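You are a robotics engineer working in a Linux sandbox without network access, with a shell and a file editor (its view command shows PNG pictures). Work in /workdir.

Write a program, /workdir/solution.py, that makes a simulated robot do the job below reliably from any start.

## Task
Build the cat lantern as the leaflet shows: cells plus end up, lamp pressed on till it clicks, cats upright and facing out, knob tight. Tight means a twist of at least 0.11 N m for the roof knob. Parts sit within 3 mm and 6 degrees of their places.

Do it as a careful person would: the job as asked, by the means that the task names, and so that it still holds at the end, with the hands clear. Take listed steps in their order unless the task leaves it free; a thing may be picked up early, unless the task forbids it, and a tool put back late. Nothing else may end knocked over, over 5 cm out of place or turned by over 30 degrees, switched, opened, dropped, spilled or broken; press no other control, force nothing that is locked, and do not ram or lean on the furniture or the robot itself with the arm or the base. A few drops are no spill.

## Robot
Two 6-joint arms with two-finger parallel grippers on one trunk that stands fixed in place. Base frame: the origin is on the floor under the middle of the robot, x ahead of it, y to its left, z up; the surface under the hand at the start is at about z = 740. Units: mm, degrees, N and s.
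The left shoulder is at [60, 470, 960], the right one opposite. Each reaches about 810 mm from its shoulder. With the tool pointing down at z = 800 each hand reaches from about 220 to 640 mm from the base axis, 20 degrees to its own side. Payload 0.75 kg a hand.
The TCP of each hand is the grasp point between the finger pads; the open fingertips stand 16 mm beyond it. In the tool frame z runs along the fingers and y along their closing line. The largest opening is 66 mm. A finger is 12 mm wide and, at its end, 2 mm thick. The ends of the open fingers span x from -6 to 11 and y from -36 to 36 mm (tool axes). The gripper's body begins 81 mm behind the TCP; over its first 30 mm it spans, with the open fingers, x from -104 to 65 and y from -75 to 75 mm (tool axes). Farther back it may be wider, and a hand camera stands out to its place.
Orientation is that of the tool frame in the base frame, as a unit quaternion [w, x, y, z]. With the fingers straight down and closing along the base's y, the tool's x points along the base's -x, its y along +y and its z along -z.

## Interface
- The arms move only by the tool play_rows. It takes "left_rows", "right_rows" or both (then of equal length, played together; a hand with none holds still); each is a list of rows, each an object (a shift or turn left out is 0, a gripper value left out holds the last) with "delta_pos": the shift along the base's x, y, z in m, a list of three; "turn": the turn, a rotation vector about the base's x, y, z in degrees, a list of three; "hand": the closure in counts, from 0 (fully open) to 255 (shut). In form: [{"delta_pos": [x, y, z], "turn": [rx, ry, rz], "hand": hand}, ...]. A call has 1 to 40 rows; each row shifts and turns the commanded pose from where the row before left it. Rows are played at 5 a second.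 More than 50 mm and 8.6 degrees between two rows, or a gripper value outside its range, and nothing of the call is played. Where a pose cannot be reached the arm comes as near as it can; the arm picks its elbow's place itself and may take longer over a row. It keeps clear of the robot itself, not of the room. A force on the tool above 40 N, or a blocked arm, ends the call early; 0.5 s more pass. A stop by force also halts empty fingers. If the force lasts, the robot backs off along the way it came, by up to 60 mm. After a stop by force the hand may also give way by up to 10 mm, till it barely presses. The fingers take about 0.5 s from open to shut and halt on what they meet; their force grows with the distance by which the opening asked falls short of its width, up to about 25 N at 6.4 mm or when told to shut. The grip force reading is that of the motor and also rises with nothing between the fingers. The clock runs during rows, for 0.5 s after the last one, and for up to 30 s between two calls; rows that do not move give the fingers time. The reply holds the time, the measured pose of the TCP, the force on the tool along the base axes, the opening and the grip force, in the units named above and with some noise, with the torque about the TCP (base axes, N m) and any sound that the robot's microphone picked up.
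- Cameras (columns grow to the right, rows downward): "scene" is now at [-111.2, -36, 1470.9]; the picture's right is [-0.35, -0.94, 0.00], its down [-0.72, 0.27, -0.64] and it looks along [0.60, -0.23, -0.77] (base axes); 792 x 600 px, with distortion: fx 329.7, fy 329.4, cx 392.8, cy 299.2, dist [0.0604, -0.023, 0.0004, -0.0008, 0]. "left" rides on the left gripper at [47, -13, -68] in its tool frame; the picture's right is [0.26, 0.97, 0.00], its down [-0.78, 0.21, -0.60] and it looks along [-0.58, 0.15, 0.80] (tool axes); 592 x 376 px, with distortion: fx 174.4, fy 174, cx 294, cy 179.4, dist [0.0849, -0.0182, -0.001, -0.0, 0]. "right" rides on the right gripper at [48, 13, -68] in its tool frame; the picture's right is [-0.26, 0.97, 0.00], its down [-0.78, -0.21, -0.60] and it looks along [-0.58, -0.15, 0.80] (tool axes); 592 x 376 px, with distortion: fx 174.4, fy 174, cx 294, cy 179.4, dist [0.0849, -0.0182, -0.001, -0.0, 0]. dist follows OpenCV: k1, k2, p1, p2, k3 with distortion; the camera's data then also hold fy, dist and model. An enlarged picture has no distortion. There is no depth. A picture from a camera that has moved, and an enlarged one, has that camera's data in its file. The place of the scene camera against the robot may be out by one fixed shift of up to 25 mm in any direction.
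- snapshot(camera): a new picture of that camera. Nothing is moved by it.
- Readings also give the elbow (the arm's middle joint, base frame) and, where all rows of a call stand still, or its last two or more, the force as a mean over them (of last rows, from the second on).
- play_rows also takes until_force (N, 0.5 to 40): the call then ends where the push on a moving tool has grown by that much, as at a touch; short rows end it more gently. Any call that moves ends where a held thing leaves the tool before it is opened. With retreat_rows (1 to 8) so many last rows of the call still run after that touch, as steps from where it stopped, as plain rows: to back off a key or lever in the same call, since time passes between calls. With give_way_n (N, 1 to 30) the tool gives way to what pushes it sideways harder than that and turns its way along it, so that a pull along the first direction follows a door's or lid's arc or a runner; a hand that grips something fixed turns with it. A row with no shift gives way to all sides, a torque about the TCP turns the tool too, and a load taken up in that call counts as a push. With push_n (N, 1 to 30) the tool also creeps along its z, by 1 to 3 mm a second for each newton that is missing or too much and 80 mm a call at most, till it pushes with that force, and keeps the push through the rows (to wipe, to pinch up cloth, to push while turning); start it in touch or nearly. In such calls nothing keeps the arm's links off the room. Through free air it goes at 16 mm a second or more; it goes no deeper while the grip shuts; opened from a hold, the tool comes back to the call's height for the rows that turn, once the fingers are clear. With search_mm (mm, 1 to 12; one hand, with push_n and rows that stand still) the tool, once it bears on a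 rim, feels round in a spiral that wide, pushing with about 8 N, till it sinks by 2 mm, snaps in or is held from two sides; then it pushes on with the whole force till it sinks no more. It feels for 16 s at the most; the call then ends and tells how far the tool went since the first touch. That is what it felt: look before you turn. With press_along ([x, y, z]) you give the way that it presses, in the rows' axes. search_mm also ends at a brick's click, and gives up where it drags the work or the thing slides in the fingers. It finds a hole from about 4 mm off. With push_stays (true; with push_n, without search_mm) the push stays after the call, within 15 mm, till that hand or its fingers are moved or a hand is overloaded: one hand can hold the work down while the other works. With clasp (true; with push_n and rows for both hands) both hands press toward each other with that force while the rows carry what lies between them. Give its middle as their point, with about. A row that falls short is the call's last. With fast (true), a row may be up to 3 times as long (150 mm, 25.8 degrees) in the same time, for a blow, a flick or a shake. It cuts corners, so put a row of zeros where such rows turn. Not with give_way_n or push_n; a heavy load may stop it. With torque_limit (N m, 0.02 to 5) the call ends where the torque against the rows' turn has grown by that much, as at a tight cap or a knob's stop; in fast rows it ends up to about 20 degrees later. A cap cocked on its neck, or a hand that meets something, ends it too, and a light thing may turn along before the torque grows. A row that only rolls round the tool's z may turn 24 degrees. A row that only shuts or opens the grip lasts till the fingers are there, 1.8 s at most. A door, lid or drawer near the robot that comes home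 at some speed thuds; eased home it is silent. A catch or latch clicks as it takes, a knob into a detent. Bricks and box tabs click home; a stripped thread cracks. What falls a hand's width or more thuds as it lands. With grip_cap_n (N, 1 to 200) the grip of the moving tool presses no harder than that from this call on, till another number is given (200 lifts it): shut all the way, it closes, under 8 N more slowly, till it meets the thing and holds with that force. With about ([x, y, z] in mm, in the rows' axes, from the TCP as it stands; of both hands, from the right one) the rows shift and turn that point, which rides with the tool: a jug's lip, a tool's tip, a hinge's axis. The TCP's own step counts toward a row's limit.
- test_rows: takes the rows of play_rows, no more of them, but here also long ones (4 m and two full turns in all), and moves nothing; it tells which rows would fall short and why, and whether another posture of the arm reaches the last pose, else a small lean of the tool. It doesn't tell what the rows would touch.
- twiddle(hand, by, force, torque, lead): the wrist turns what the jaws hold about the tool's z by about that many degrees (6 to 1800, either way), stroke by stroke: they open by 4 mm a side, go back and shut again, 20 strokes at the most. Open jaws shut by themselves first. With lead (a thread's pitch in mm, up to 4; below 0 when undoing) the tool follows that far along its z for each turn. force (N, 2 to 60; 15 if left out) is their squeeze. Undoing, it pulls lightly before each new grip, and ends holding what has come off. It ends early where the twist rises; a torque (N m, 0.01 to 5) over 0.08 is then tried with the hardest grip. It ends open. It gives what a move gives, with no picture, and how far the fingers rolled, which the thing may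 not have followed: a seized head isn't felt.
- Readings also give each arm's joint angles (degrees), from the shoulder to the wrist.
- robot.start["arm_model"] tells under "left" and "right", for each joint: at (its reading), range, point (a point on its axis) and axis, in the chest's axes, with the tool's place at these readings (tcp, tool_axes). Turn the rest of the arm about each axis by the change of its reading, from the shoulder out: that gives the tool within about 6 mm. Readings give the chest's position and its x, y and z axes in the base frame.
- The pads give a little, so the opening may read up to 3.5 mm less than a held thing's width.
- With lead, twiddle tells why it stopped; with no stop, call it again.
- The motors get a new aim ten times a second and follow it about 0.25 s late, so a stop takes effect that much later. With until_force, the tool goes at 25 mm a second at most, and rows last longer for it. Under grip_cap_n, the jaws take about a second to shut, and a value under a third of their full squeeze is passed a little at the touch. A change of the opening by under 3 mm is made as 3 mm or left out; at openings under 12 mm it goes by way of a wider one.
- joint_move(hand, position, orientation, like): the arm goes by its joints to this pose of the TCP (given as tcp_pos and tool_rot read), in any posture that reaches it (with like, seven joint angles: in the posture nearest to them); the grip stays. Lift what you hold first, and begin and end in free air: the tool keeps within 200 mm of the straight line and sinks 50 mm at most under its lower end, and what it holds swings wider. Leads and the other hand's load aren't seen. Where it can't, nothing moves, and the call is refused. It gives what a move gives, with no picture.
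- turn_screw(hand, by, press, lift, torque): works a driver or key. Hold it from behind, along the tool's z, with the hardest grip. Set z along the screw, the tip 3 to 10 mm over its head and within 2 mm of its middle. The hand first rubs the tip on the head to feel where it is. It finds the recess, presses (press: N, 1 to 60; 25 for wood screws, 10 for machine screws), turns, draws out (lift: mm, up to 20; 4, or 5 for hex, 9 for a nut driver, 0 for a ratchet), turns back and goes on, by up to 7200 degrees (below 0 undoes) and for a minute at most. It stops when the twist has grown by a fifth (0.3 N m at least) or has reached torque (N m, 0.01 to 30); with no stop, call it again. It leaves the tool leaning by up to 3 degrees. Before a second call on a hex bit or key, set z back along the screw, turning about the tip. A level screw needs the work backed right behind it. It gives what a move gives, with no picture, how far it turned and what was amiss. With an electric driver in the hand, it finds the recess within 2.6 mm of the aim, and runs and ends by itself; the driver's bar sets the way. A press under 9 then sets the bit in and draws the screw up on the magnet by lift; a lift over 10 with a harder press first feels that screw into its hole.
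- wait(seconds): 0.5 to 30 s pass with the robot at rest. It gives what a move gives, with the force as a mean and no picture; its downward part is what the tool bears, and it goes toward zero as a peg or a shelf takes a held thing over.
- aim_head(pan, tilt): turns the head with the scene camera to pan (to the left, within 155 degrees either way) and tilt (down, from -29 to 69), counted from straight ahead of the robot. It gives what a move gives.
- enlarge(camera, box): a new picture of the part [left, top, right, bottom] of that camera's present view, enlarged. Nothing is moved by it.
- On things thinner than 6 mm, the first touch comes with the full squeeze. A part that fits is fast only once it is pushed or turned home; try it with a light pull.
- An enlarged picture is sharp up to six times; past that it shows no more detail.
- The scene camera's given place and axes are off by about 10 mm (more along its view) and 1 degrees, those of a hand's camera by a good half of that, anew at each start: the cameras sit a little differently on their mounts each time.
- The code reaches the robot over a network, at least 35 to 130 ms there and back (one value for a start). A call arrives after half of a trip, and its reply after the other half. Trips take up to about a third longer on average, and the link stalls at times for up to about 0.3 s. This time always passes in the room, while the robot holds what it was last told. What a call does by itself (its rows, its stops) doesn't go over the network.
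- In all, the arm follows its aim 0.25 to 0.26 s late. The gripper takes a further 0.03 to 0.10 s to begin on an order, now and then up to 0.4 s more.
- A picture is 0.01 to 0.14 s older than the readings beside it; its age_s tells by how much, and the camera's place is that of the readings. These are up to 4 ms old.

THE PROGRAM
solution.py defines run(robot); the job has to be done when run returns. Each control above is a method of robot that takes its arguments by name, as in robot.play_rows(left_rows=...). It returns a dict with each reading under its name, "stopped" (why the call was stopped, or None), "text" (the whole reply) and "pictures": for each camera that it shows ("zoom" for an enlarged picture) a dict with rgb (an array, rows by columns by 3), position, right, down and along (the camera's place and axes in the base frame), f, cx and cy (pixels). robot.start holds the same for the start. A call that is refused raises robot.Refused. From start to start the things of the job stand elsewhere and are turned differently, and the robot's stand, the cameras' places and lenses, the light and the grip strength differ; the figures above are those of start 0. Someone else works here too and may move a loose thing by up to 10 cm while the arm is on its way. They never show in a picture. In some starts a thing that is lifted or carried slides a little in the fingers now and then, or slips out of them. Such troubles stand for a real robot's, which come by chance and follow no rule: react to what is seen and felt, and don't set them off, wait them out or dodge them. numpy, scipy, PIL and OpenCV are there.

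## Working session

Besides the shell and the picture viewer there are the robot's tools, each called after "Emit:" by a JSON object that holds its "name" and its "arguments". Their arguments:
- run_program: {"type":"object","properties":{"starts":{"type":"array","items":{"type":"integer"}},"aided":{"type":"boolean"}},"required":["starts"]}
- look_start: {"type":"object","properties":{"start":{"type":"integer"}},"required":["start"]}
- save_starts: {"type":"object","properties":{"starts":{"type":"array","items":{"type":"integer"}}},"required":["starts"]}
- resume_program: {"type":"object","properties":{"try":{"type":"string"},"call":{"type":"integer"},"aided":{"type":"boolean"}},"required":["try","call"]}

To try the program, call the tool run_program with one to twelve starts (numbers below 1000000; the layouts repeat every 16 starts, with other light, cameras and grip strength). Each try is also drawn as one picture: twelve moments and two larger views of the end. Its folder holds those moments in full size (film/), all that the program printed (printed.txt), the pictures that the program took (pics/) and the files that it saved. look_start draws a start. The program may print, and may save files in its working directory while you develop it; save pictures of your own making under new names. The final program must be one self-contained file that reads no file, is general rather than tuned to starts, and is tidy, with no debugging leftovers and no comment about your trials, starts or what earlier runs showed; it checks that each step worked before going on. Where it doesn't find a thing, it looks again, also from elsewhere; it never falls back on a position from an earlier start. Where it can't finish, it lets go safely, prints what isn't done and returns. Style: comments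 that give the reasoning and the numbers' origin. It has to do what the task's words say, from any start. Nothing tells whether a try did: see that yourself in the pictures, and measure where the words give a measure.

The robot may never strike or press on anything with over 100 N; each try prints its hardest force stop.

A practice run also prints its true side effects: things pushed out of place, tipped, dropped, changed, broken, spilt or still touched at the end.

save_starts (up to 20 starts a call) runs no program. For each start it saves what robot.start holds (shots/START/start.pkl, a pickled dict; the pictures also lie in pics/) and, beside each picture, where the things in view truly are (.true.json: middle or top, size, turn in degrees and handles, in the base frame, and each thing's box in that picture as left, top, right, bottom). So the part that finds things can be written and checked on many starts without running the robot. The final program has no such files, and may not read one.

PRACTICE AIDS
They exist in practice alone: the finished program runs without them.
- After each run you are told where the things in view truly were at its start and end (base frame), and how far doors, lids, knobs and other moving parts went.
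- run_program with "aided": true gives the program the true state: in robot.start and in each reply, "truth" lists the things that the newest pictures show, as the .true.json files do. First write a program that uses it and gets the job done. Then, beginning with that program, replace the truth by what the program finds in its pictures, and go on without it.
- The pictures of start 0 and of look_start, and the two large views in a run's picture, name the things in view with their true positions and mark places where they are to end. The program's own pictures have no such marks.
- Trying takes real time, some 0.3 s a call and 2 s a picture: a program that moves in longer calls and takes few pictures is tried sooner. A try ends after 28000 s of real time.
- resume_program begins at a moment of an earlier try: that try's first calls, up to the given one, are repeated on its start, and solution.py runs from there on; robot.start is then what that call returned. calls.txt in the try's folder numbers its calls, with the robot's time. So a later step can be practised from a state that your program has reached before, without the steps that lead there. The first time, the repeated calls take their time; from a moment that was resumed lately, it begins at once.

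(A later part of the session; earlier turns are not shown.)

```bash
cd /workdir && cat src/70_building.py
```

```text
# ---------------------------------------------------------------- building

class Lost(Trouble):
    """A part is not where it was thought to be."""

    def __init__(self, part):
        super().__init__(f'the {part.kind.name} is not where it was')
        self.part = part


def doubt_in_hand(part, shift, angle):
    """A held part's covariance.  Between the pads it can slide, and swing about their closing line."""
    J = transfer(pose(-PINCH) @ part.T)
    return J @ spread((shift, 0.6, shift), (0.8, angle, 2)) @ J.T


def guided(seat, bearers, height):
    """A seat, shifted and turned as far as its guides stand off their own seats at a height over it."""
    if not bearers:
        return seat
    meant = np.concatenate([around([*b.seat[:2, 3], seat[2, 3] + height], (3, 3, 0)) for b in bearers])
    found = np.concatenate([carry(b.T @ inv(b.seat), points) for b, points in zip(bearers, meant.reshape(-1, 8, 3))])
    a, b = ((points - points.mean(0)) @ [1, 1j, 0] for points in (meant, found))
    yaw = np.angle((b * a.conj()).sum()) / RAD
    return pose(found.mean(0) * [1, 1, 0]) @ at(yaw=yaw) @ pose(-meant.mean(0) * [1, 1, 0]) @ seat


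def nearest_turn(part, seat):
    """The seat, turned as the part's shape allows to where the part is."""
    return min(seat @ part.kind.turns, key=lambda T: norm(T[:3, 0] - part.T[:3, 0]))


def sits(part, seat):
    """Whether a part is at its seat, within the task's 3 mm and 6 degrees."""
    kind, seat = part.kind, nearest_turn(part, seat)
    miss = change_of(seat, part.T)
    heights = (carry(part.T, part.points) - carry(seat, part.points))[:, 2] - kind.proud / 2
    # A cell shows little of its ends, so its height is measured less well.
    return (norm(miss[:2]) < 2.5 and norm(miss[3:5]) < 5 and (abs(miss[5]) < 6 or kind.folds == 24)
            and np.abs(heights).max() < 3 + kind.proud / 2 + (kind is CELLS))


class Builder:
    """Takes the parts one by one to their seats, and checks each move by sight and touch."""

    def __init__(self, robot):
        self.bench = Bench(robot)
        self.undone = [kind.name for kind, seats in STEPS for _ in seats]

    def holder(self, part):
        """The arm whose fingers still hold a part.  The pads give by up to 3.5 mm, on the thin panels by 1.2."""
        return next((arm for arm in self.bench.arms
                     if part.parent is arm.tool and arm.width > max(part.width - 5, 0.8)), None)

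    def check_held(self, part):
        if self.holder(part) is None:
            raise Lost(part)

    def measure_held(self, arm, part, bearers=(), focus=None):
        self.check_held(part)
        first = part.T
        for shift, angle in ((1.3, 3), (4, 12)):
            part.T, part.cov = first, doubt_in_hand(part, shift, angle)
            if self.bench.measure(arm, part, bearers, focus) > 0.42:
                return
        part.T = first
        raise Trouble(f'the {part.kind.name} cannot be made out in the hand')

    def take(self, arm, part, grip, width, most=200):
        """With the open hand BACK mm from a part: measures it, reaches for it and shuts the fingers.

        Returns the part's pose in the tool's frame.
        """
        first, cov = part.T, part.cov
        if self.bench.measure(arm, part) < 0.42:
            part.T, part.cov = first, 9 * cov
            if self.bench.measure(arm, part) < 0.42:
                part.T = first
                raise Lost(part)
        for _ in range(2):
            miss = change_of(arm.tool.T, part.place() @ grip @ at(z=-BACK))
            if norm(miss[:2]) > 2.5 or norm(miss[3:]) > 4:
                arm.slide(part.place() @ grip @ at(z=-BACK))
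                part.cov = cov
                self.bench.measure(arm, part)
        goal = part.place() @ grip
        arm.slide(goal @ at(z=-14), 8)
        ahead = np.zeros(3)
        for slack in (1.4, 1.4, 1.7, 2, 2.5, 3):
            stopped = arm.slide(goal @ pose(ahead), 8, free=False)['stopped']
            miss = change_of(goal, arm.tool.T)
            #dbg dbg('  reached',ahead,miss,arm.force)
            if stopped or norm(miss[:3]) < slack:
                break
            # About half of a miss is chance.  The rest is made up for, but by too little to press hard.
            ahead = np.clip(ahead - miss[:3] / 2, -4, 4)
        if norm(miss[:3]) < 3:
            arm.grip(0, most)
            #dbg dbg('gripped',part.kind.name,arm.width,change_of(goal,arm.tool.T),arm.force)
            if max(width - 4, 0.8) < arm.width < width + 1.5:
                # The pads centre the part and square it to themselves.
                return inv(nudged(grip, miss * [1, 0, 1, 0, 1, 0]))
            arm.grip(opened(width))
        arm.slide(goal @ at(z=-BACK), free=False)
        raise Trouble(f'the fingers did not get hold of the {part.kind.name}')

    def come_near(self, arm, T, width):
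        """Brings an arm's open hand BACK mm from a tool pose, with the other arm out of the way."""
        self.bench.rest(self.bench.other(arm))
        arm.grip(opened(width))
        self.bench.travel(arm, arm.joints(T @ at(z=-BACK)))

    def pick(self, part, arm, grip, width):
        self.come_near(arm, part.T @ grip, width)
        part.cov = doubt_at(part, (2, 2, 0.7), (1.5, 1.5, 3))
        held = self.take(arm, part, grip, width)
        rise = headroom(part.kind, part.T, self.bench.room([part]))
        part.parent, part.T, part.width, part.astray = arm.tool, held, width, True
        arm.slide(shifted(arm.tool.T, Z * rise), 7)
        self.check_held(part)

    def let_go(self, arm, part):
        arm.grip(opened(part.width))
        part.attach(None)
        arm.slide(arm.tool.T @ at(z=-BACK), 8, free=False)

    def hand_over(self, giver, part, meeting, grip, width):
        bench, taker = self.bench, self.bench.other(giver)
        bench.rest(taker)
        bench.travel(giver, giver.joints(meeting))
        self.measure_held(giver, part)
        taker.grip(opened(width))
        bench.travel(taker, taker.joints(part.place() @ grip @ at(z=-BACK)))
        part.cov = doubt_at(part, 1.5, 0.7)
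        held = self.take(taker, part, grip, width)
        giver.grip(opened(part.width))
        part.parent, part.T, part.width = taker.tool, held, width
        giver.slide(giver.tool.T @ at(z=-BACK - 20), 10)
        self.measure_held(taker, part)
        bench.rest(giver)

    def set_down(self, arm, part, spot):
        """Stands a held part on the board, pressing lightly so that it surely bears there."""
        self.bench.travel(arm, arm.joints(shifted(spot, Z * 25) @ inv(part.T)))
        self.measure_held(arm, part)
        arm.slide(shifted(spot, Z * 5) @ inv(part.T), 6)
        arm.slide(shifted(spot, -Z) @ inv(part.T), 2, free=False, push=1)
        #dbg dbg('SET DOWN',part.kind.name,change_of(spot,part.place()),arm.force)
        self.let_go(arm, part)
        part.T = at(*part.T[:2, 3], 0, bearing(part.T[:3, 0]))

    def guides(self, kind, seat):
        """The seated parts that guide a part to this seat."""
        found = [p for p in self.bench.parts if p.kind is kind.bearer and norm((p.seat - seat)[:2, 3]) < kind.shape.radius]
        for part in found:
            part.cov = spread(0.3, (0.8, 0.8, 1)) if part.kind is POSTS else spread((1, 1, 0.5), (0.5, 0.5, 1))
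        return found

    def lower(self, arm, part, seat, drop):
        """Brings a held part over its seat and lets it down, feeling and looking whether it goes in."""
        bench, kind, ahead = self.bench, part.kind, np.zeros(3)

        def aim(height):
            return shifted(guided(seat, self.guides(kind, seat), height), Z * height)

        def sink(height, pace, push=0):
            """Goes toward a height over the seat; returns the height that the part has reached."""
            free = min(height, part.place()[2, 3] - seat[2, 3]) > kind.entry + 2
            arm.slide(shifted(aim(height), ahead * (height < kind.entry + 2)) @ inv(part.T), pace, free, push)
            self.check_held(part)
            #dbg dbg('  down',height,push,(part.place()-aim(height))[:3,3],arm.force)
            return (part.place() - seat)[2, 3]

        def in_line(slack):
            """Looks at the part's lower end, and tells whether it is within slack mm of its way down."""
            lowest = carry(part.place(), part.points[part.points[:, 2] < 8])
            self.measure_held(arm, part, self.guides(kind, seat), np.r_[lowest, around(carry(seat, Z * kind.entry), 16)])
            miss = change_of(aim((part.place() - seat)[2, 3]), part.place())
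            #dbg dbg('  line',miss,(part.place()-seat)[2,3])
            return norm(miss[:2]) < slack and norm(miss[3:]) < 4

        def goes_in():
            """Each move strays by half a millimetre, so a few light pushes also feel round for the way in."""
            if sink(kind.caught + 0.5, 2) < kind.caught:
                return True
            ahead[:2] = np.clip(ahead[:2] + (aim(kind.caught) - part.place())[:2, 3] / 2, -2, 2)
            return any(sink(kind.caught + 1.5 - push, 2, push) < kind.caught for push in (2, 3, 4))

        rise = max(headroom(kind, seat, bench.room()), kind.entry + 8) + 6
        bench.travel(arm, arm.joints(aim(rise) @ inv(part.T)))
        self.measure_held(arm, part, self.guides(kind, seat))
        touches = 0
        for _ in range(7):
            # The thread takes the knob at a touch, and it would then lift the roof; so it is only shifted.
            hooked = touches * (kind is KNOBS)
            sink(kind.caught if hooked else kind.entry + 5, 6)
            if hooked or in_line(2.5):
                if goes_in() and in_line(1.8 + hooked / 3):
                    break
                #dbg dbg('BLOCKED',kind.name)
                touches += 1
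                bench.follow_board()
        else:
            sink(rise, 6)
            raise Trouble(f'the {kind.name} does not go into its seat')
        bottom = kind.proud + drop
        for height in np.linspace(kind.caught, bottom, int((kind.caught - bottom) / 18) + 2)[1:]:
            if sink(height, 4) > height + 6:
                return
        for push in () if drop else (2, 5):
            if sink(bottom - 1, 2, push) < bottom + 1:
                return

    def check_seated(self, arm, part, seat, height):
        """Measures a part that was let go: first as if it sat right, this high over its seat, then as if it did not."""
        self.bench.follow_board()
        for shift, rise, angle in ((0.6, 1, 1), (2, 8, 5)):
            part.T = shifted(guided(seat, self.guides(part.kind, seat), 0), Z * (height + rise - 1))
            part.cov = spread((shift, shift, rise), angle)
            if self.bench.measure(arm, part) > 0.42:
                break
        else:
            part.T = seat
            raise Lost(part)
        #dbg dbg('SEATED',part.kind.name,change_of(seat,part.T))
        if not sits(part, seat):
            raise Trouble(f'the {part.kind.name} does not sit right')

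    def bring(self, part, ways):
        """Takes a held part to its seat, or to a spot on the way; by the other hand where that is better."""
        bench, kind = self.bench, part.kind
        for more in (1, 0, 0, 0):
            self.check_held(part)
            arm, grip = self.holder(part), inv(part.T)
            direct, (_, k, d) = best_of(place_efforts(arm, bench.room(), kind, ways.seat, grip[None], part.width))
            relayed, stop = best_of(ways.relay(arm, grip[None], part.width))
            passing = ways.meeting(arm, grip, part.width, more) if min(direct, relayed) > PASSING else (np.inf,)
            #dbg dbg('bring',arm.side,direct,kind.drops[d],relayed,passing[0])
            if passing[0] < min(direct, relayed):
                self.hand_over(arm, part, *passing[1:])
            elif relayed < direct:
                return self.set_down(arm, part, ways.spots[stop[0]] @ kind.turns[stop[2]])
            elif np.isfinite(direct):
                seat = ways.seat @ kind.turns[k]
                self.lower(arm, part, seat, kind.drops[d])
                if kind is KNOBS:
                    # It hangs loosely on the stud's end till the thread has taken it.
                    self.turn_knob(arm, part, seat, -1)
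                self.let_go(arm, part)
                return self.check_seated(arm, part, seat, kind.proud)
            else:
                break
        raise Trouble(f'no hand can bring the {kind.name} to its place')

    def clicked(self):
        return any(word in sound for arm in self.bench.arms for sound in arm.sounds for word in ('snap', 'click'))

    def snap_lamp(self, lamp, seat):
        """Presses ever harder on the lamp's disc, with a fingertip on each side of its boss, till it clicks."""
        bench = self.bench
        # The disc is 8.9 mm thick, and the tips stand 16 mm beyond the TCP.
        turns = np.array([pointing(azimuth, tilt, roll - azimuth) for tilt in (0, 2, 4, 7, 11)
                          for azimuth in range(0, 360, 30 if tilt else 360) for roll in range(0, 360, 15)])
        poses = pose(carry(lamp.T, Z * 8.9) - turns @ [PINCH[0], 0, 16], turns)
        costs = np.array([effort(arm, bench.room([lamp]), poses, 16, [(0, 0, True), (0, BACK, True)]) for arm in bench.arms])
        cost, (a, k) = best_of(costs + angle_between(turns[..., 2], -Z) / 2)
        if np.isinf(cost):
            raise Trouble('no hand reaches the lamp from above')
        arm, before = bench.arms[a], lamp.T
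        #dbg dbg('UPON',arm.side,cost,angle_between(poses[k,:3,2],-Z))
        self.come_near(arm, poses[k], 16)
        lamp.cov = spread((0.7, 0.7, 1.5), 1)
        bench.measure(arm, lamp)
        touch = shifted(poses[k], (lamp.T - before)[:3, 3])
        arm.slide(touch @ at(z=-14), 8)
        arm.slide(touch, 4, free=False)
        # Push fits take up to 45 N.
        for force in range(16, 49, 4):
            stopped = arm.follow([arm.joints(touch @ at(z=1))] * 4, False, force)['stopped']
            #dbg dbg('  press',force,change_of(touch,arm.tool.T)[:3],arm.force,arm.sounds)
            if stopped or self.clicked():
                break
        arm.slide(touch @ at(z=-BACK), 8, free=False)
        self.check_seated(arm, lamp, seat, 0)
        if not self.clicked() and (force < 36 or (lamp.T - seat)[2, 3] > LAMPS.proud / 3):
            raise Trouble('the lamp does not click home')

    def turn_knob(self, arm, knob, seat, way):
        """Turns the held knob by one stroke; returns whether it is tight."""
        path = stroke(arm, knob.place()[:3, 3], arm.tool.T, way)
        # The twist rises only where the knob meets the roof; a light push keeps it on its thread.
        stopped = len(path) and arm.follow(path, False, 2, torque_limit=0.1 if way < 0 else 0.5)['stopped']
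        #dbg dbg('STROKE',arm.side,len(path)*8,knob.place()[:3,3],arm.twist,arm.force,stopped)
        if way > 0 or not (stopped or (knob.place() - seat)[2, 3] < 1.2):
            return False
        arm.grip(0)
        # The twist grows by up to 0.1 N m a degree.  The wrist's friction adds up to 0.1 N m to its
        # reading, so 0.27 is safely over the 0.11 that is asked.
        for _ in range(15):
            arm.send([pose(arm.sent[:3, 3], about(2, -1) @ arm.sent[:3, :3])])
            #dbg dbg('  twist',arm.twist)
            if arm.twist > 0.27:
                return True
        return False

    def tighten_knob(self, knob, seat):
        """Screws the knob down, stroke by stroke: some six turns."""
        bench, way, knob.width = self.bench, -1, KNOBS.widths[0]
        for _ in range(40):
            knob.T, knob.cov = at(*knob.T[:3, 3]), spread((0.7, 0.7, 1), 0.5)
            arm, grip = best_stroke(bench, knob, way)
            self.come_near(arm, knob.T @ grip, knob.width)
            # At 12 N the pads slip on the knob at about 0.2 N m, which spares the thread.
            knob.T, knob.parent = self.take(arm, knob, grip, knob.width, 12 if way < 0 else 200), arm.tool
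            tight = self.turn_knob(arm, knob, seat, way)
            self.let_go(arm, knob)
            if tight:
                self.check_seated(arm, knob, seat, (knob.T - seat)[2, 3])
                if (knob.T - seat)[2, 3] < 2.5:
                    return
            # If it is tight but high, it has gone on askew and is backed off by a stroke.
            way = 1 if tight else -1
        raise Trouble('the knob does not get tight')

    def recover(self, trouble):
        """Readies another try, in other postures.  Returns a part that has slipped or been moved, if any."""
        #dbg dbg('TROUBLE',trouble)
        bench = self.bench
        for arm in bench.arms:
            if arm.goal is not None and norm(arm.goal - bench.rest_joints(arm)) > 0:
                arm.shunned.append(arm.goal)
        for part in bench.parts:
            if not self.holder(part) and (part.parent or isinstance(trouble, Lost) and part is trouble.part):
                part.attach(None)
                bench.parts.remove(part)
                return part
        return None

    def advance(self, ordered):
        """Takes a part a stage nearer to the first of these seats; returns whether it is there and fast."""
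        bench, kind, seat = self.bench, ordered[0].kind, ordered[0].seat
        astray = [p for p in bench.parts if p.kind is kind and p.astray]
        for part in astray:
            if part.parent is None and sits(part, seat):
                if kind is LAMPS and not self.clicked():
                    self.snap_lamp(part, seat)
                if kind is KNOBS:
                    self.tighten_knob(part, seat)
                part.seat, part.astray = nearest_turn(part, seat), False
                return True
        ways = Ways(bench, kind, seat, bench.room(astray), parking(bench, kind) if kind.stands else [])
        part = next((p for p in astray if p.parent), None)
        if part is None:
            part, *how = choose(bench, [ways] + ordered[1:])
            #dbg dbg('CHOSE',kind.name,part.middle(),how[0].side,'tilt',angle_between(how[1][:3,2],-Z),carry(how[1],PINCH))
            self.pick(part, *how)
        self.bring(part, ways)
        return False

    def fill(self, ordered):
        """Puts a part in the first of these seats.  What has slipped or been moved is sought anew."""
        kind, lost, reason = ordered[0].kind, None, None
        #dbg mark(self.bench)
        for _ in range(12):
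            try:
                if lost:
                    fallen_in = Part(kind, shifted(ordered[0].seat, Z * kind.proud))
                    self.bench.search([kind], [lost, fallen_in])[0].astray, lost = True, None
                if self.advance(ordered):
                    return
            except Trouble as trouble:
                lost, reason = self.recover(trouble) or lost, trouble
        raise reason or Trouble(f'a {kind.name} does not get to its seat')

    def survey(self):
        bench = self.bench
        bench.find_board()
        for arm in bench.arms:
            bench.calibrate(arm)
            bench.rest(arm)
        bench.search([CELLS, CELLS, CELLS, LAMPS, DIFFUSERS, ROOFS, KNOBS])

    def build(self):
        bench = self.bench
        self.survey()
        for kind, seats in STEPS:
            #dbg seats=[s for s in seats if kind not in SKIP and not any(p.seat is not None and p.kind is kind and norm((p.seat-s)[:3,3])<1 for p in bench.parts)]
            #dbg if not seats: continue
            ordered = in_order(bench, kind, seats)
            while ordered:
                self.fill(ordered)
                ordered.pop(0)
                self.undone.remove(kind.name)
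                for arm in bench.arms:
                    arm.shunned.clear()

    def withdraw(self):
        """Sets down what is still held, on a free spot if that can be reached, and clears the hands."""
        bench = self.bench
        for arm in bench.arms:
            for part in [p for p in bench.parts if self.holder(p) is arm]:
                spots = np.array([spot @ at(yaw=yaw) for spot in parking(bench, part.kind) for yaw in range(0, 360, 15)]).reshape(-1, 4, 4)
                cost, k = best_of(effort(arm, bench.room(), spots @ inv(part.T), part.width, letting_down(25, 0)))
                with suppress(Trouble):
                    if np.isfinite(cost):
                        self.set_down(arm, part, spots[k])
                if part.parent:
                    self.let_go(arm, part)
        for arm in bench.arms:
            with suppress(Trouble):
                bench.rest(arm)


def run(robot):
    builder = Builder(robot)
    try:
        builder.build()
        print('The lantern is built.')
    except (Trouble, robot.Refused) as trouble:
        #dbg dbg('GAVE UP',trouble)
        print(f'Stopped: {trouble}.  Not done:', ', '.join(builder.undone))
    builder.withdraw()
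```

```bash
cd /workdir && cat src/10_geometry.py src/20_shapes.py src/25_gripper.py src/30_vision.py
```

```text
from contextlib import suppress

import cv2
import numpy as np
from scipy.optimize import linear_sum_assignment
from scipy.spatial import cKDTree
from scipy.spatial.transform import Rotation

# ---------------------------------------------------------------- poses
# A pose is a 4x4 matrix in mm.  A small change of one is a 6-vector in its own
# axes: a shift in mm, then a turn in degrees.

X, Y, Z = np.eye(3)
RAD = np.pi / 180
norm = np.linalg.norm


def unit(v):
    return v / np.maximum(norm(v, axis=-1, keepdims=True), 1e-12)


def turn(vector):
    """The rotation matrix of a rotation vector in degrees."""
    return cv2.Rodrigues(np.asarray(vector, float) * RAD)[0]


def turn_of(R):
    return Rotation.from_matrix(R[:3, :3]).as_rotvec(degrees=True)


def pose(p=(0, 0, 0), R=np.eye(3)):
    """A pose from a place and axes, or a stack of poses from stacks of them."""
    T = np.zeros(np.broadcast_shapes(np.shape(p)[:-1], R.shape[:-2]) + (4, 4))
    T[..., :3, :3], T[..., :3, 3], T[..., 3, 3] = R, p, 1
    return T


def at(x=0, y=0, z=0, yaw=0):
    return pose((x, y, z), turn(Z * yaw))


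def inv(T):
    R = np.swapaxes(T[..., :3, :3], -1, -2)
    return pose(-(R @ T[..., :3, 3:])[..., 0], R)


def carry(T, points):
    return np.asarray(points, float) @ T[:3, :3].T + T[:3, 3]


def nudged(T, change):
    return T @ pose(change[:3], turn(change[3:]))


def change_of(A, B):
    """The change that nudges pose A into pose B."""
    D = inv(A) @ B
    return np.r_[D[:3, 3], turn_of(D)]


def shifted(T, shift):
    return pose(T[..., :3, 3] + shift, T[..., :3, :3])


def spread(shift, angle):
    """The covariance of a pose from its standard deviations in mm and degrees."""
    return np.diag(np.r_[np.ones(3) * shift, np.ones(3) * angle] ** 2)


def transfer(T):
    """The matrix that turns a change of a frame into that of a frame fixed to it at T."""
    A = np.zeros((6, 6))
    A[:3, :3] = A[3:, 3:] = T[:3, :3].T
    A[:3, 3:] = T[:3, :3].T @ np.cross(np.eye(3), T[:3, 3]).T * RAD
    return A


def heading(angle):
    return np.array([np.cos(angle * RAD), np.sin(angle * RAD), 0])


def bearing(v):
    return np.arctan2(v[1], v[0]) / RAD


def wrapped(angle, period=360):
    return (angle + period / 2) % period - period / 2


def angle_between(a, b):
    return np.arccos(np.clip((unit(a) * unit(b)).sum(-1), -1, 1)) / RAD


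# ---------------------------------------------------------------- shapes

class Shape:
    """A surface: triangles with their colours, and the edges that may show in a picture."""

    def __init__(self, triangles, colours, edges, normals, sharp):
        self.triangles, self.colours = triangles, colours
        self.edges, self.normals, self.sharp = edges, normals, sharp
        corners = triangles.reshape(-1, 3)
        self.low, self.high = corners.min(0), corners.max(0)
        self.middle = (self.low + self.high) / 2
        self.radius = norm(corners - self.middle, axis=1).max()

    def moved(self, T):
        return Shape(carry(T, self.triangles), self.colours, carry(T, self.edges),
                     self.normals @ T[:3, :3].T, self.sharp)

    def around(self, count, phase=0):
        return joined(*(self.moved(at(yaw=phase + k * 360 / count)) for k in range(count)))


def joined(*shapes):
    return Shape(*(np.concatenate([getattr(s, name) for s in shapes])
                   for name in ('triangles', 'colours', 'edges', 'normals', 'sharp')))


def loft(layers, colour):
    """The closed surface through outlines given as (corners, z).

    Corners run anticlockwise; layers go up the outside and down into any hollow.
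    colour is one RGB value, or one for each band from the bottom cap to the top cap.
    """
    rings = [np.c_[outline, np.full(len(outline), z)] for outline, z in layers]
    rings = np.array([rings[0] * 0 + rings[0].mean(0), *rings, rings[-1] * 0 + rings[-1].mean(0)])
    ahead = np.roll(rings, -1, axis=1)
    a, b, c, d = rings[:-1], ahead[:-1], ahead[1:], rings[1:]
    normal = unit(np.cross(c - a, d - b))
    paint = np.broadcast_to(np.reshape(colour, (-1, 1, 3)), a.shape).astype(float)
    triangles = np.concatenate([np.stack([a, b, c], 2)[1:], np.stack([a, c, d], 2)[:-1]])
    colours = np.concatenate([paint[1:], paint[:-1]])
    edges = np.concatenate([np.stack([a, b], 2)[1:], np.stack([a, d], 2)[1:-1]]).reshape(-1, 2, 3)
    normals = np.concatenate([np.stack([normal[:-1], normal[1:]], 2),
                              np.stack([np.roll(normal, 1, axis=1), normal], 2)[1:-1]]).reshape(-1, 2, 3)
    # Faces that meet at over 35 degrees, or differ in colour, show their edge from any side.
    sharp = (normals[:, 0] * normals[:, 1]).sum(1) < np.cos(35 * RAD)
    sharp[:paint[1:, :, 0].size] |= (paint[1:] != paint[:-1]).any(2).ravel()
    return Shape(triangles.reshape(-1, 3, 3), colours.reshape(-1, 3), edges, normals, sharp)


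def polygon(count, radius, phase=0):
    return radius * np.array([heading(phase + k * 360 / count)[:2] for k in range(count)])


def slab(x0, x1, y0, y1):
    return np.array([[x1, y1], [x0, y1], [x0, y0], [x1, y0]], float)


def rectangle(x, y):
    return slab(-x / 2, x / 2, -y / 2, y / 2)


def lathe(profile, colour, count=24, phase=0):
    return loft([(polygon(count, r, phase), z) for r, z in profile], colour)


def block(x, y, z0, z1, colour):
    return loft([(rectangle(x, y), z0), (rectangle(x, y), z1)], colour)
# ---------------------------------------------------------------- the kit
# Sizes are measured in enlarged pictures of the parts, to about 0.1 mm.  The board's frame has
# its origin on the board under the middle of the lantern's base, x away from the robot, z up.

BROWN, GREY, BLACK, WOOD = (165, 100, 58), (70, 65, 65), (42, 29, 18), (227, 200, 148)
CREAM, ORANGE, STEEL, WHITE = (188, 159, 120), (235, 180, 85), (195, 190, 185), (215, 210, 202)
BLUE, GOLD, AMBER, YELLOW = (56, 57, 78), (190, 135, 45), (225, 190, 140), (228, 220, 148)

BOARD_X, BOARD_Y, TABLE_Z = 135, 369, -14    # half sizes; the table lies one board's thickness lower
CORNER = 54.0                                # from the lantern's middle to a post
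SILL = 20.6                                  # height of the sockets and of the sills between them
CUP = 15.5                                   # from the middle to a cell's cup
POST_HOLDERS = [(-7.8 + 55 * i, 122 + 50 * j) for i in range(3) for j in range(2)]
PANEL_RACKS = [(-7.8 + 55 * i, 245 + 80 * j) for i in range(3) for j in range(2)]
CELL_RINGS = [(-88, 245 + 45 * i) for i in range(3)]
FRAME_REST = (66, -170, 9)


def triangle(flat, apex):
    """A triangle with cut corners, one of them toward -x, by its sides' distances from the middle."""
    y = (apex - flat / 2) / np.sin(60 * RAD)
    return np.array([turn(Z * 120 * k) @ [flat, side * y, 0] for k in range(3) for side in (-1, 1)])[:, :2]


def rib(bevel):
    """The outline of one of a post's three ribs, which lies toward -x between two grooves."""
    radius, groove = 8.5 - bevel, 1.85 + bevel
    lip = np.arcsin(groove / radius) / RAD
    outer = [radius * heading(a) for a in np.linspace(120 + lip, 240 - lip, 5)]
    return np.array(outer + [turn(Z * 240) @ [3.3, -groove, 0], turn(Z * 120) @ [3.3, groove, 0]])[:, :2]


BASE = joined(
    lathe([(69, 0), (69, 7.1), (68, 8)], BROWN, 6, 30),
    block(6, 42, 8, SILL - 0.1, BROWN).moved(at(CORNER * np.cos(30 * RAD))).around(6),
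    loft([(triangle(7.25, 9.25), 8), (triangle(7.25, 9.25), SILL), (triangle(4.95, 6.95), SILL),
          (triangle(4.05, 6.05), SILL - 1.2), (triangle(4.05, 6.05), 8.5)], BROWN).moved(at(CORNER)).around(6, 30),
    lathe([(9.47, 8), (9.47, 26.5), (8.4, 26.5), (7.45, 25.5), (7.45, 8.5)], BROWN).moved(at(CUP)).around(3),
    lathe([(4, 8), (4, 65.5), (3, 66.6)], STEEL, 16))
BOARD = joined(
    block(2 * BOARD_X, 2 * BOARD_Y, TABLE_Z, 0, WOOD),
    block(8.8, 27.6, 0, 7.6, GREY).moved(at(63.4)).around(3),
    *(lathe([(10.4, 0), (10.4, 12.6), (8.3, 12.6), (8.3, 0.5)], GREY, 16).moved(at(*p)) for p in CELL_RINGS),
    *(lathe([(9.9, 0), (9.9, 12.5), (7.5, 12.5), (7.5, 0.5)], GREY, 16).moved(at(*p)) for p in POST_HOLDERS),
    *(loft([(rectangle(10.6, 54.7), 0), (rectangle(10.6, 54.7), 12), (rectangle(4, 47.7), 12),
            (rectangle(4, 47.7), 0.5)], GREY).moved(at(*p)) for p in PANEL_RACKS))
POST = joined(
    loft([(triangle(3, 5), 0), (triangle(3.9, 5.9), 0.9), (triangle(3.9, 5.9), 11.2)], BLACK),
    loft([(rib(0), 11.2), (rib(0), 83), (rib(0.9), 84)], BLACK).around(3),
    lathe([(3.8, 11.2), (3.8, 84)], BLACK, 6, 30),
    lathe([(2.95, 84), (2.95, 89.3), (1.35, 90.9)], BLACK, 12))
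PANEL = block(3, 46.5, 0, 70.7, CREAM)
FRAME = joined(
    block(10, 38.5, 0.8, 7.7, ORANGE).moved(at(CORNER * np.cos(30 * RAD))).around(6),
    lathe([(3.4, 1.3), (4.7, 0), (9.05, 0), (9.05, 8), (4.7, 8), (3.4, 6.7), (3.4, 1.3)], ORANGE, 16)
    .moved(at(CORNER)).around(6, 30))
CELL = lathe([(6.3, 0), (7, 0.8), (7, 34.2), (7, 48.7), (6.2, 49.5), (2.7, 49.5), (2.7, 50.1)],
             [BLUE] * 3 + [WHITE] * 3 + [STEEL] * 2)
LAMP = lathe([(4.2, 8), (4.2, 1.1), (5.3, 0), (22.75, 0), (22.75, 8.9), (10, 8.9), (10, 18.4), (4.9, 18.6), (4.9, 20.2)],
             [WHITE] * 8 + [YELLOW] * 2, 32)
DIFFUSER = lathe([(10.5, 13.6), (10.5, 1), (11.5, 0), (13.5, 0), (13.5, 13.5), (12.35, 16.2), (3, 17.8)], AMBER, 32)
KNOB = lathe([(4.3, 9), (4.3, 0), (8.65, 0), (8.95, 0.3), (8.95, 10), (13.3, 12.05), (13.3, 22.1), (8.2, 25.9), (3, 26.4)], GOLD)
ROOF = joined(
    loft([(slab(38.2, 40.2, -15, 15), 0), (slab(38.2, 41.4, -15, 15), 2), (slab(38.2, 41.4, -15, 15), 6.8)], BROWN).around(6),
    lathe([(68, 6.8), (68, 9.3), (16.05, 33.5), (16.05, 46.3), (15.1, 47.8)], BROWN, 6, 30),
    lathe([(3.9, 47.8), (3.9, 56.4), (3.3, 57)], STEEL, 12))
# ---------------------------------------------------------------- the robot and the room
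# The hand is measured in the scene camera's pictures and given in the tool's frame.

def box(x0, x1, y0, y1, z0, z1):
    return loft([(slab(x0, x1, y0, y1), z0), (slab(x0, x1, y0, y1), z1)], GREY)


def finger(way):
    """A finger whose tip touches y = 0, from sections (z, x from, x to, y from, y to)."""
    sections = [(-78, -15, 21, 7, 32), (-56, -27, 25, 7.4, 33), (-42, -22.8, 20, 6, 27.7), (16, -1.6, 8.5, 0, 1.7)]
    return loft([(slab(x0, x1, *sorted((way * y0, way * y1))), z) for z, x0, x1, y0, y1 in sections], GREY)


FINGERS = [finger(1), finger(-1)]
# The rail, the wrist, the housing and its stalk on the back of the hand, and the hand's camera.
PALMS = {side: joined(box(-20, 22, -75, 75, -111, -75), box(-28, 28, -28, 28, -200, -111),
                      box(-106, -55, -23, 23, -142, -92), box(-55, -20, -18, 18, -135, -88),
                      box(34, 66, y - 15, y + 15, -92, -60)) for side, y in (('left', -13), ('right', 13))}
LOWER_ARM = box(-42, 42, -34, 34, -300, 22)
PINCH = np.array([3.4, 0, 11])                   # the middle of the pads, 5 mm behind the tips
DECK = box(-150, 180, -620, 620, 700, 835)       # the plate that the arms stand on, in the robot's frame
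# The leaflet leans back by 30.5 degrees behind the board.  The wedge holds it wherever it may stand there.
LEAFLET = loft([(slab(0.59 * z, 0.59 * z + 4, -211, 211), z) for z in np.linspace(0, 262, 19)], WHITE)
LEAFLET_REST = (180, 35, TABLE_Z + 1)
WEDGE = loft([(slab(z / 2 - 42, 200, -310, 310), z) for z in range(0, 300, 20)], WHITE)
# ---------------------------------------------------------------- seeing
# Poses are measured by laying the edges of the shapes over those of a picture.

class Frame:
    """An uncertain pose in a parent frame (the board, if none), and the shape that stands there."""

    def __init__(self, T, cov=None, parent=None, shape=None):
        self.T, self.cov, self.parent, self.shape = T, cov, parent, shape

    def place(self):
        return self.T if self.parent is None else self.parent.place() @ self.T

    def rides_on(self, other):
        return self is other or self.parent is not None and self.parent.rides_on(other)

    def attach(self, parent):
        self.T = self.place() if parent is None else inv(parent.place()) @ self.place()
        self.parent = parent


class View:
    """An enlarged picture (these have no distortion) and the frame of its camera."""

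    def __init__(self, picture, camera):
        self.camera, self.covers, self.light = camera, [], np.zeros(3)
        self.f, self.centre = picture['f'], np.array([picture['cx'], picture['cy']])
        smooth = cv2.GaussianBlur(np.asarray(picture['rgb'], np.float32), (0, 0), 0.9)
        self.smooth, self.size = cv2.convertScaleAbs(smooth), np.array(smooth.shape[1::-1])
        # Whole numbers spare memory; the slopes count in sixteenths of a grey level a pixel.
        self.gx, self.gy = (np.int16(np.round(cv2.Sobel(smooth, cv2.CV_32F, k, 1 - k, scale=2))) for k in (1, 0))
        # Most pixels lie on no edge, so the median slope is the camera's grain.
        self.faint = max(32.0, 2.5 * float(np.median(np.hypot(self.gx[::3, ::3], self.gy[::3, ::3]))))
        self.found = self.distances = None

    def freeze(self, covers):
        """Makes the view fit to keep: notes where its camera and the robot's own parts now are."""
        self.camera = Frame(self.camera.place()) if self.camera.parent else self.camera
        self.covers = [Frame(thing.place(), shape=thing.shape) for thing in covers]
        return self

    def pixels(self, points):
        """Where points given in the camera's axes show."""
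        return points[..., :2] / np.maximum(points[..., 2:], 1e-6) * self.f + self.centre

    def project(self, points):
        return self.pixels(carry(inv(self.camera.place()), points))

    def rays(self, pixels):
        flat = (np.asarray(pixels, float) - self.centre) / self.f
        return np.concatenate([flat, np.ones_like(flat[..., :1])], -1)

    def on_level(self, pixels, z):
        """The points at height z that these pixels show."""
        T = self.camera.place()
        way = self.rays(pixels) @ T[:3, :3].T
        return T[:3, 3] + way * ((z - T[2, 3]) / way[..., 2:])

    def inside(self, pixels, border=4):
        return ((pixels > border) & (pixels < self.size - 1 - border)).all(-1)

    def read(self, image, pixels):
        grid = np.asarray(pixels, np.float32).reshape(len(pixels), -1, 2)
        values = cv2.remap(image, grid, None, cv2.INTER_LINEAR, borderMode=cv2.BORDER_REPLICATE)
        return np.float32(values).reshape(*np.shape(pixels)[:-1], -1)

    def edge_distances(self):
        """For each of 8 directions, every pixel's distance in quarter pixels to the nearest edge that faces that way."""
        if self.distances is None:
            best = np.argmax(np.hypot(self.gx, self.gy), 2)[..., None]
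            gx, gy = (np.take_along_axis(g, best, 2)[..., 0] for g in (self.gx, self.gy))
            self.found = cv2.Canny(gx, gy, self.faint, 1.8 * self.faint, L2gradient=True) > 0
            way = np.arctan2(gy, gx) * (8 / np.pi)
            blanks = (np.uint8(~self.found | (np.abs(wrapped(way - k, 8)) > 0.9)) for k in range(8))
            self.distances = np.array([np.uint8(np.minimum(4 * cv2.distanceTransform(blank, cv2.DIST_L2, 3) + 0.5, 255))
                                       for blank in blanks])
        return self.distances

    def surfaces(self, things):
        """The triangles that face the camera within its view, in its axes, and whose they are."""
        back = inv(self.camera.place())
        low, high = self.rays([[0, 0], self.size])[:, :2]
        found, owners = [np.zeros((0, 3, 3))], [np.zeros((0, 2), int)]
        for k, thing in enumerate(things):
            t = carry(back @ thing.place(), thing.shape.triangles)
            out = (t[..., :2] < low * t[..., 2:]).all(1) | (t[..., :2] > high * t[..., 2:]).all(1)
            keep = np.flatnonzero(~out.any(1))
            keep = keep[(np.cross(t[keep, 0], t[keep, 1]) * t[keep, 2]).sum(1) < 0]
            found.append(t[keep])
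            owners.append(np.c_[np.full(len(keep), k), keep])
        return np.concatenate(found), np.concatenate(owners)

    def covered(self, things):
        """A picture that is 1 where these things show."""
        mask = np.zeros(self.size[::-1], np.uint8)
        for corners in self.surfaces(things)[0]:
            kept = []
            for a, b in zip(corners, np.roll(corners, -1, axis=0)):
                kept += [a] if a[2] > 5 else []
                kept += [a + (b - a) * (5 - a[2]) / (b[2] - a[2])] if (a[2] > 5) != (b[2] > 5) else []
            if kept:
                cv2.fillConvexPoly(mask, np.round(self.pixels(np.array(kept))).astype(np.int32), 1)
        return mask

    def cast(self, triangles, pixels):
        """The depth of the nearest of these triangles at each pixel, and its index (-1 for none)."""
        rays = self.rays(pixels).astype(np.float32)
        sides = np.cross(triangles, np.roll(triangles, -1, axis=1))
        volume = (sides[:, 0] * triangles[:, 2]).sum(1)
        walls = unit(sides).astype(np.float32)
        depth, index = np.full(len(rays), np.inf), np.full(len(rays), -1)
        for start in range(0, len(rays), 1000):
            i, j = np.nonzero(np.logical_and.reduce([rays[start:start + 1000] @ walls[:, k].T <= 0
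                                                     for k in range(3)]))
            i += start
            far = volume[j] / np.minimum((rays[i] * sides[j].sum(1)).sum(1), -1e-9)
            order = np.argsort(-far)
            depth[i[order]], index[i[order]] = far[order], j[order]
        return depth, index


class Outline:
    """Points along those edges of some things that a view should show."""

    def __init__(self, view, things, others, most=700, whole=False):
        self.view, self.things = view, things
        back = inv(view.camera.place())
        ends, owner = [], []
        for k, thing in enumerate(things):
            T, shape = back @ thing.place(), thing.shape
            e = carry(T, shape.edges)
            facing = ((shape.normals @ T[:3, :3].T) * unit(e[:, :1])).sum(2) < 0
            shows = (facing[:, 0] != facing[:, 1]) | (shape.sharp & facing.any(1))
            ends.append(e[shows & (e[..., 2].max(1) > 20)])
            owner.append(np.full(len(ends[-1]), k))
        ends, owner = np.concatenate(ends), np.concatenate(owner)
        # Cut edges short 20 mm before the camera, then space points evenly in the picture.
        for a, b in ((0, 1), (1, 0)):
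            near = ends[:, a, 2] < 20
            part = (20 - ends[near, a, 2:]) / (ends[near, b, 2:] - ends[near, a, 2:])
            ends[near, a] += part * (ends[near, b] - ends[near, a])
        px = view.pixels(ends)
        length = norm(px[:, 1] - px[:, 0], axis=1)
        length[(px < 0).all(1).any(1) | (px > view.size).all(1).any(1)] = 0
        total = np.cumsum(length)
        along = np.arange(2, total[-1] if len(total) else 0, 4.0)
        edge = np.searchsorted(total, along)
        part = (1 - (total[edge] - along) / length[edge])[:, None]
        pixels = px[edge, 0] * (1 - part) + px[edge, 1] * part
        keep = np.flatnonzero(view.inside(pixels, 6))
        keep = keep[::1 + len(keep) // (2 * most)]
        edge, part, pixels = edge[keep], part[keep], pixels[keep]
        depth = 1 / ((1 - part[:, 0]) / ends[edge, 0, 2] + part[:, 0] / ends[edge, 1, 2])
        solid = things if whole else things + [t for t in others if t not in things] + view.covers
        front = view.cast(view.surfaces(solid)[0], pixels)[0]
        keep = np.flatnonzero(front > depth - 0.3)
        edge = edge[keep]
        self.pixels, self.owner = pixels[keep], owner[edge]
        self.points = view.rays(self.pixels) * depth[keep, None]
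        self.normal = unit(px[edge, 1] - px[edge, 0]) @ [[0, 1], [-1, 0]]
        # An edge is found to about 0.4 pixel, and the shapes are true to about 0.1 mm.
        self.noise = np.hypot(0.4, 0.1 * view.f / depth[keep])

    def motion(self, free):
        """How each point moves in the picture with a change of the free frames: points x 2 x 6n."""
        view, p = self.view, self.points
        lens = np.zeros((len(p), 2, 3))
        lens[:, 0, 0] = lens[:, 1, 1] = view.f / p[:, 2]
        lens[:, :, 2] = -view.f * p[:, :2] / p[:, 2:] ** 2
        columns = []
        for frame in free:
            T = inv(view.camera.place()) @ frame.place()
            sign = np.array([int(t.rides_on(frame)) for t in self.things]) - view.camera.rides_on(frame)
            swing = np.cross(T[:3, :3].T, (p - T[:3, 3])[:, None]).transpose(0, 2, 1) * RAD
            columns.append(np.concatenate([lens @ T[:3, :3], lens @ swing], 2) * sign[self.owner, None, None])
        return np.concatenate(columns, 2)

    def candidates(self, reach):
        """The three clearest edges across each point: their offsets in pixels and their weights."""
        view, steps = self.view, np.arange(-reach - 1, reach + 2)
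        spots = self.pixels[:, None] + steps[:, None] * self.normal[:, None]
        n, gx, gy = self.normal[:, None, None], view.read(view.gx, spots), view.read(view.gy, spots)
        across = norm(gx * n[..., 0] + gy * n[..., 1], axis=2) / 1.5
        aslant = norm(gx * n[..., 1] - gy * n[..., 0], axis=2) / 1.5
        a, b, c = across[:, :-2], across[:, 1:-1], across[:, 2:]
        peak = (b > a) & (b >= c) & (b > view.faint) & (aslant[:, 1:-1] < 0.6 * b)
        offset = steps[1:-1] + 0.5 * (a - c) / np.minimum(a - 2 * b + c, -1e-6) * peak
        weight = peak * b / (b + 3 * view.faint)
        best = np.argsort(-weight, 1)[:, :3]
        return np.take_along_axis(offset, best, 1), np.take_along_axis(weight, best, 1)

    def agreement(self):
        """Which points have an edge of the picture right under them."""
        if not len(self.pixels):
            return np.zeros(0, bool)
        offset, weight = self.candidates(4)
        return ((weight > 0) & (np.abs(offset) < 0.8 + 1.5 * self.noise[:, None])).any(1)


def block_diagonal(blocks):
    M = np.zeros((6 * len(blocks),) * 2)
    for k, b in enumerate(blocks):
        M[6 * k:6 * k + 6, 6 * k:6 * k + 6] = b
    return M


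def search(outlines, free, cov):
    """The change, within the reach of cov, that brings the outlines nearest to edges of the pictures.

    Many guesses are scored, and the best ones bred, while the tolerated distance shrinks.
    """
    random = np.random.default_rng(0)
    root = np.linalg.cholesky(cov)
    picks = [slice(None, None, 1 + len(o.pixels) // 220) for o in outlines]
    moves = [o.motion(free)[pick] @ root for o, pick in zip(outlines, picks)]
    flat = np.concatenate(moves).reshape(-1, len(cov))
    power, axes = np.linalg.eigh(flat.T @ flat / len(flat))
    swing = np.sqrt(np.maximum(power, 1e-9))
    tolerance = 1.5
    while np.prod(np.maximum(1, 2.5 * swing / tolerance)) > 3000:
        tolerance *= 1.15
    guesses = random.standard_normal((4000, len(cov))) * 1.25 * (swing > 0.3 * tolerance)
    guesses[0] = 0
    while True:
        score = -0.004 * (guesses ** 2).sum(1)
        for o, pick, move in zip(outlines, picks, moves):
            distances = o.view.edge_distances()
            way = np.round(np.arctan2(o.normal[pick, 1], o.normal[pick, 0]) * 8 / np.pi).astype(int) % 8
            u, v = (np.clip(np.float32(guesses) @ np.float32(move[:, k] @ axes).T + o.pixels[pick, k] + 0.5,
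                            0, o.view.size[k] - 1).astype(np.int32) for k in (0, 1))
            near = distances[way, v, u] / np.float32(4 * tolerance)
            score += (1 / (1 + near * near)).sum(1) / (len(flat) / 2)
        best = guesses[np.argsort(-score)[:50]]
        if tolerance <= 1.5:
            return root @ axes @ best[0]
        jitter = np.minimum(0.7 * tolerance / swing, 0.4)
        guesses = np.r_[best, np.repeat(best, 24, 0) + random.standard_normal((1200, len(cov))) * jitter]
        tolerance = max(1.5, 0.7 * tolerance)


def fit(views, things, free, others, wide=True):
    """Moves the free frames till the things lie on the pictures' edges, within their covariances.

    Returns the share of the outline that agrees, the number of its points and the new covariances.
    """
    first = [frame.T for frame in free]
    cov = block_diagonal([frame.cov for frame in free])
    prior = np.linalg.inv(cov)
    information = prior
    for reach in ((0,) if wide else ()) + (6, 3):
        outlines = [o for o in (Outline(view, things, others) for view in views) if len(o.pixels) > 5]
        if not outlines:
            return 0.0, 0, [frame.cov for frame in free]
        if reach == 0:
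            step = search(outlines, free, cov)
        else:
            J = np.concatenate([(o.motion(free) * o.normal[..., None]).sum(1) for o in outlines])
            offset, weight = (np.concatenate(c) for c in zip(*(o.candidates(reach) for o in outlines)))
            noise = np.concatenate([o.noise for o in outlines])[:, None]
            gone = np.concatenate([change_of(T, frame.T) for T, frame in zip(first, free)])
            step = np.zeros(len(cov))
            for slack in np.geomspace(reach / 2.5, reach / 8, 7):
                miss = offset - (J @ step)[:, None]
                like = weight * np.exp(-0.5 * miss ** 2 / (slack ** 2 + noise ** 2))
                # Neighbouring points err alike, so about eight of them count as one.
                share = like / (like.sum(1, keepdims=True) + 0.15) / noise ** 2 / 8
                information = prior + (J * share.sum(1)[:, None]).T @ J
                step = np.linalg.solve(information, J.T @ (share * offset).sum(1) - prior @ gone)
        for k, frame in enumerate(free):
            frame.T = nudged(frame.T, step[6 * k:6 * k + 6])
    agree = ((weight > 0) & (np.abs(offset - (J @ step)[:, None]) < 0.6 + 1.5 * noise)).any(1)
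    after = np.linalg.inv(information)
    return agree.mean(), len(agree), [after[k:k + 6, k:k + 6] for k in range(0, len(after), 6)]
```

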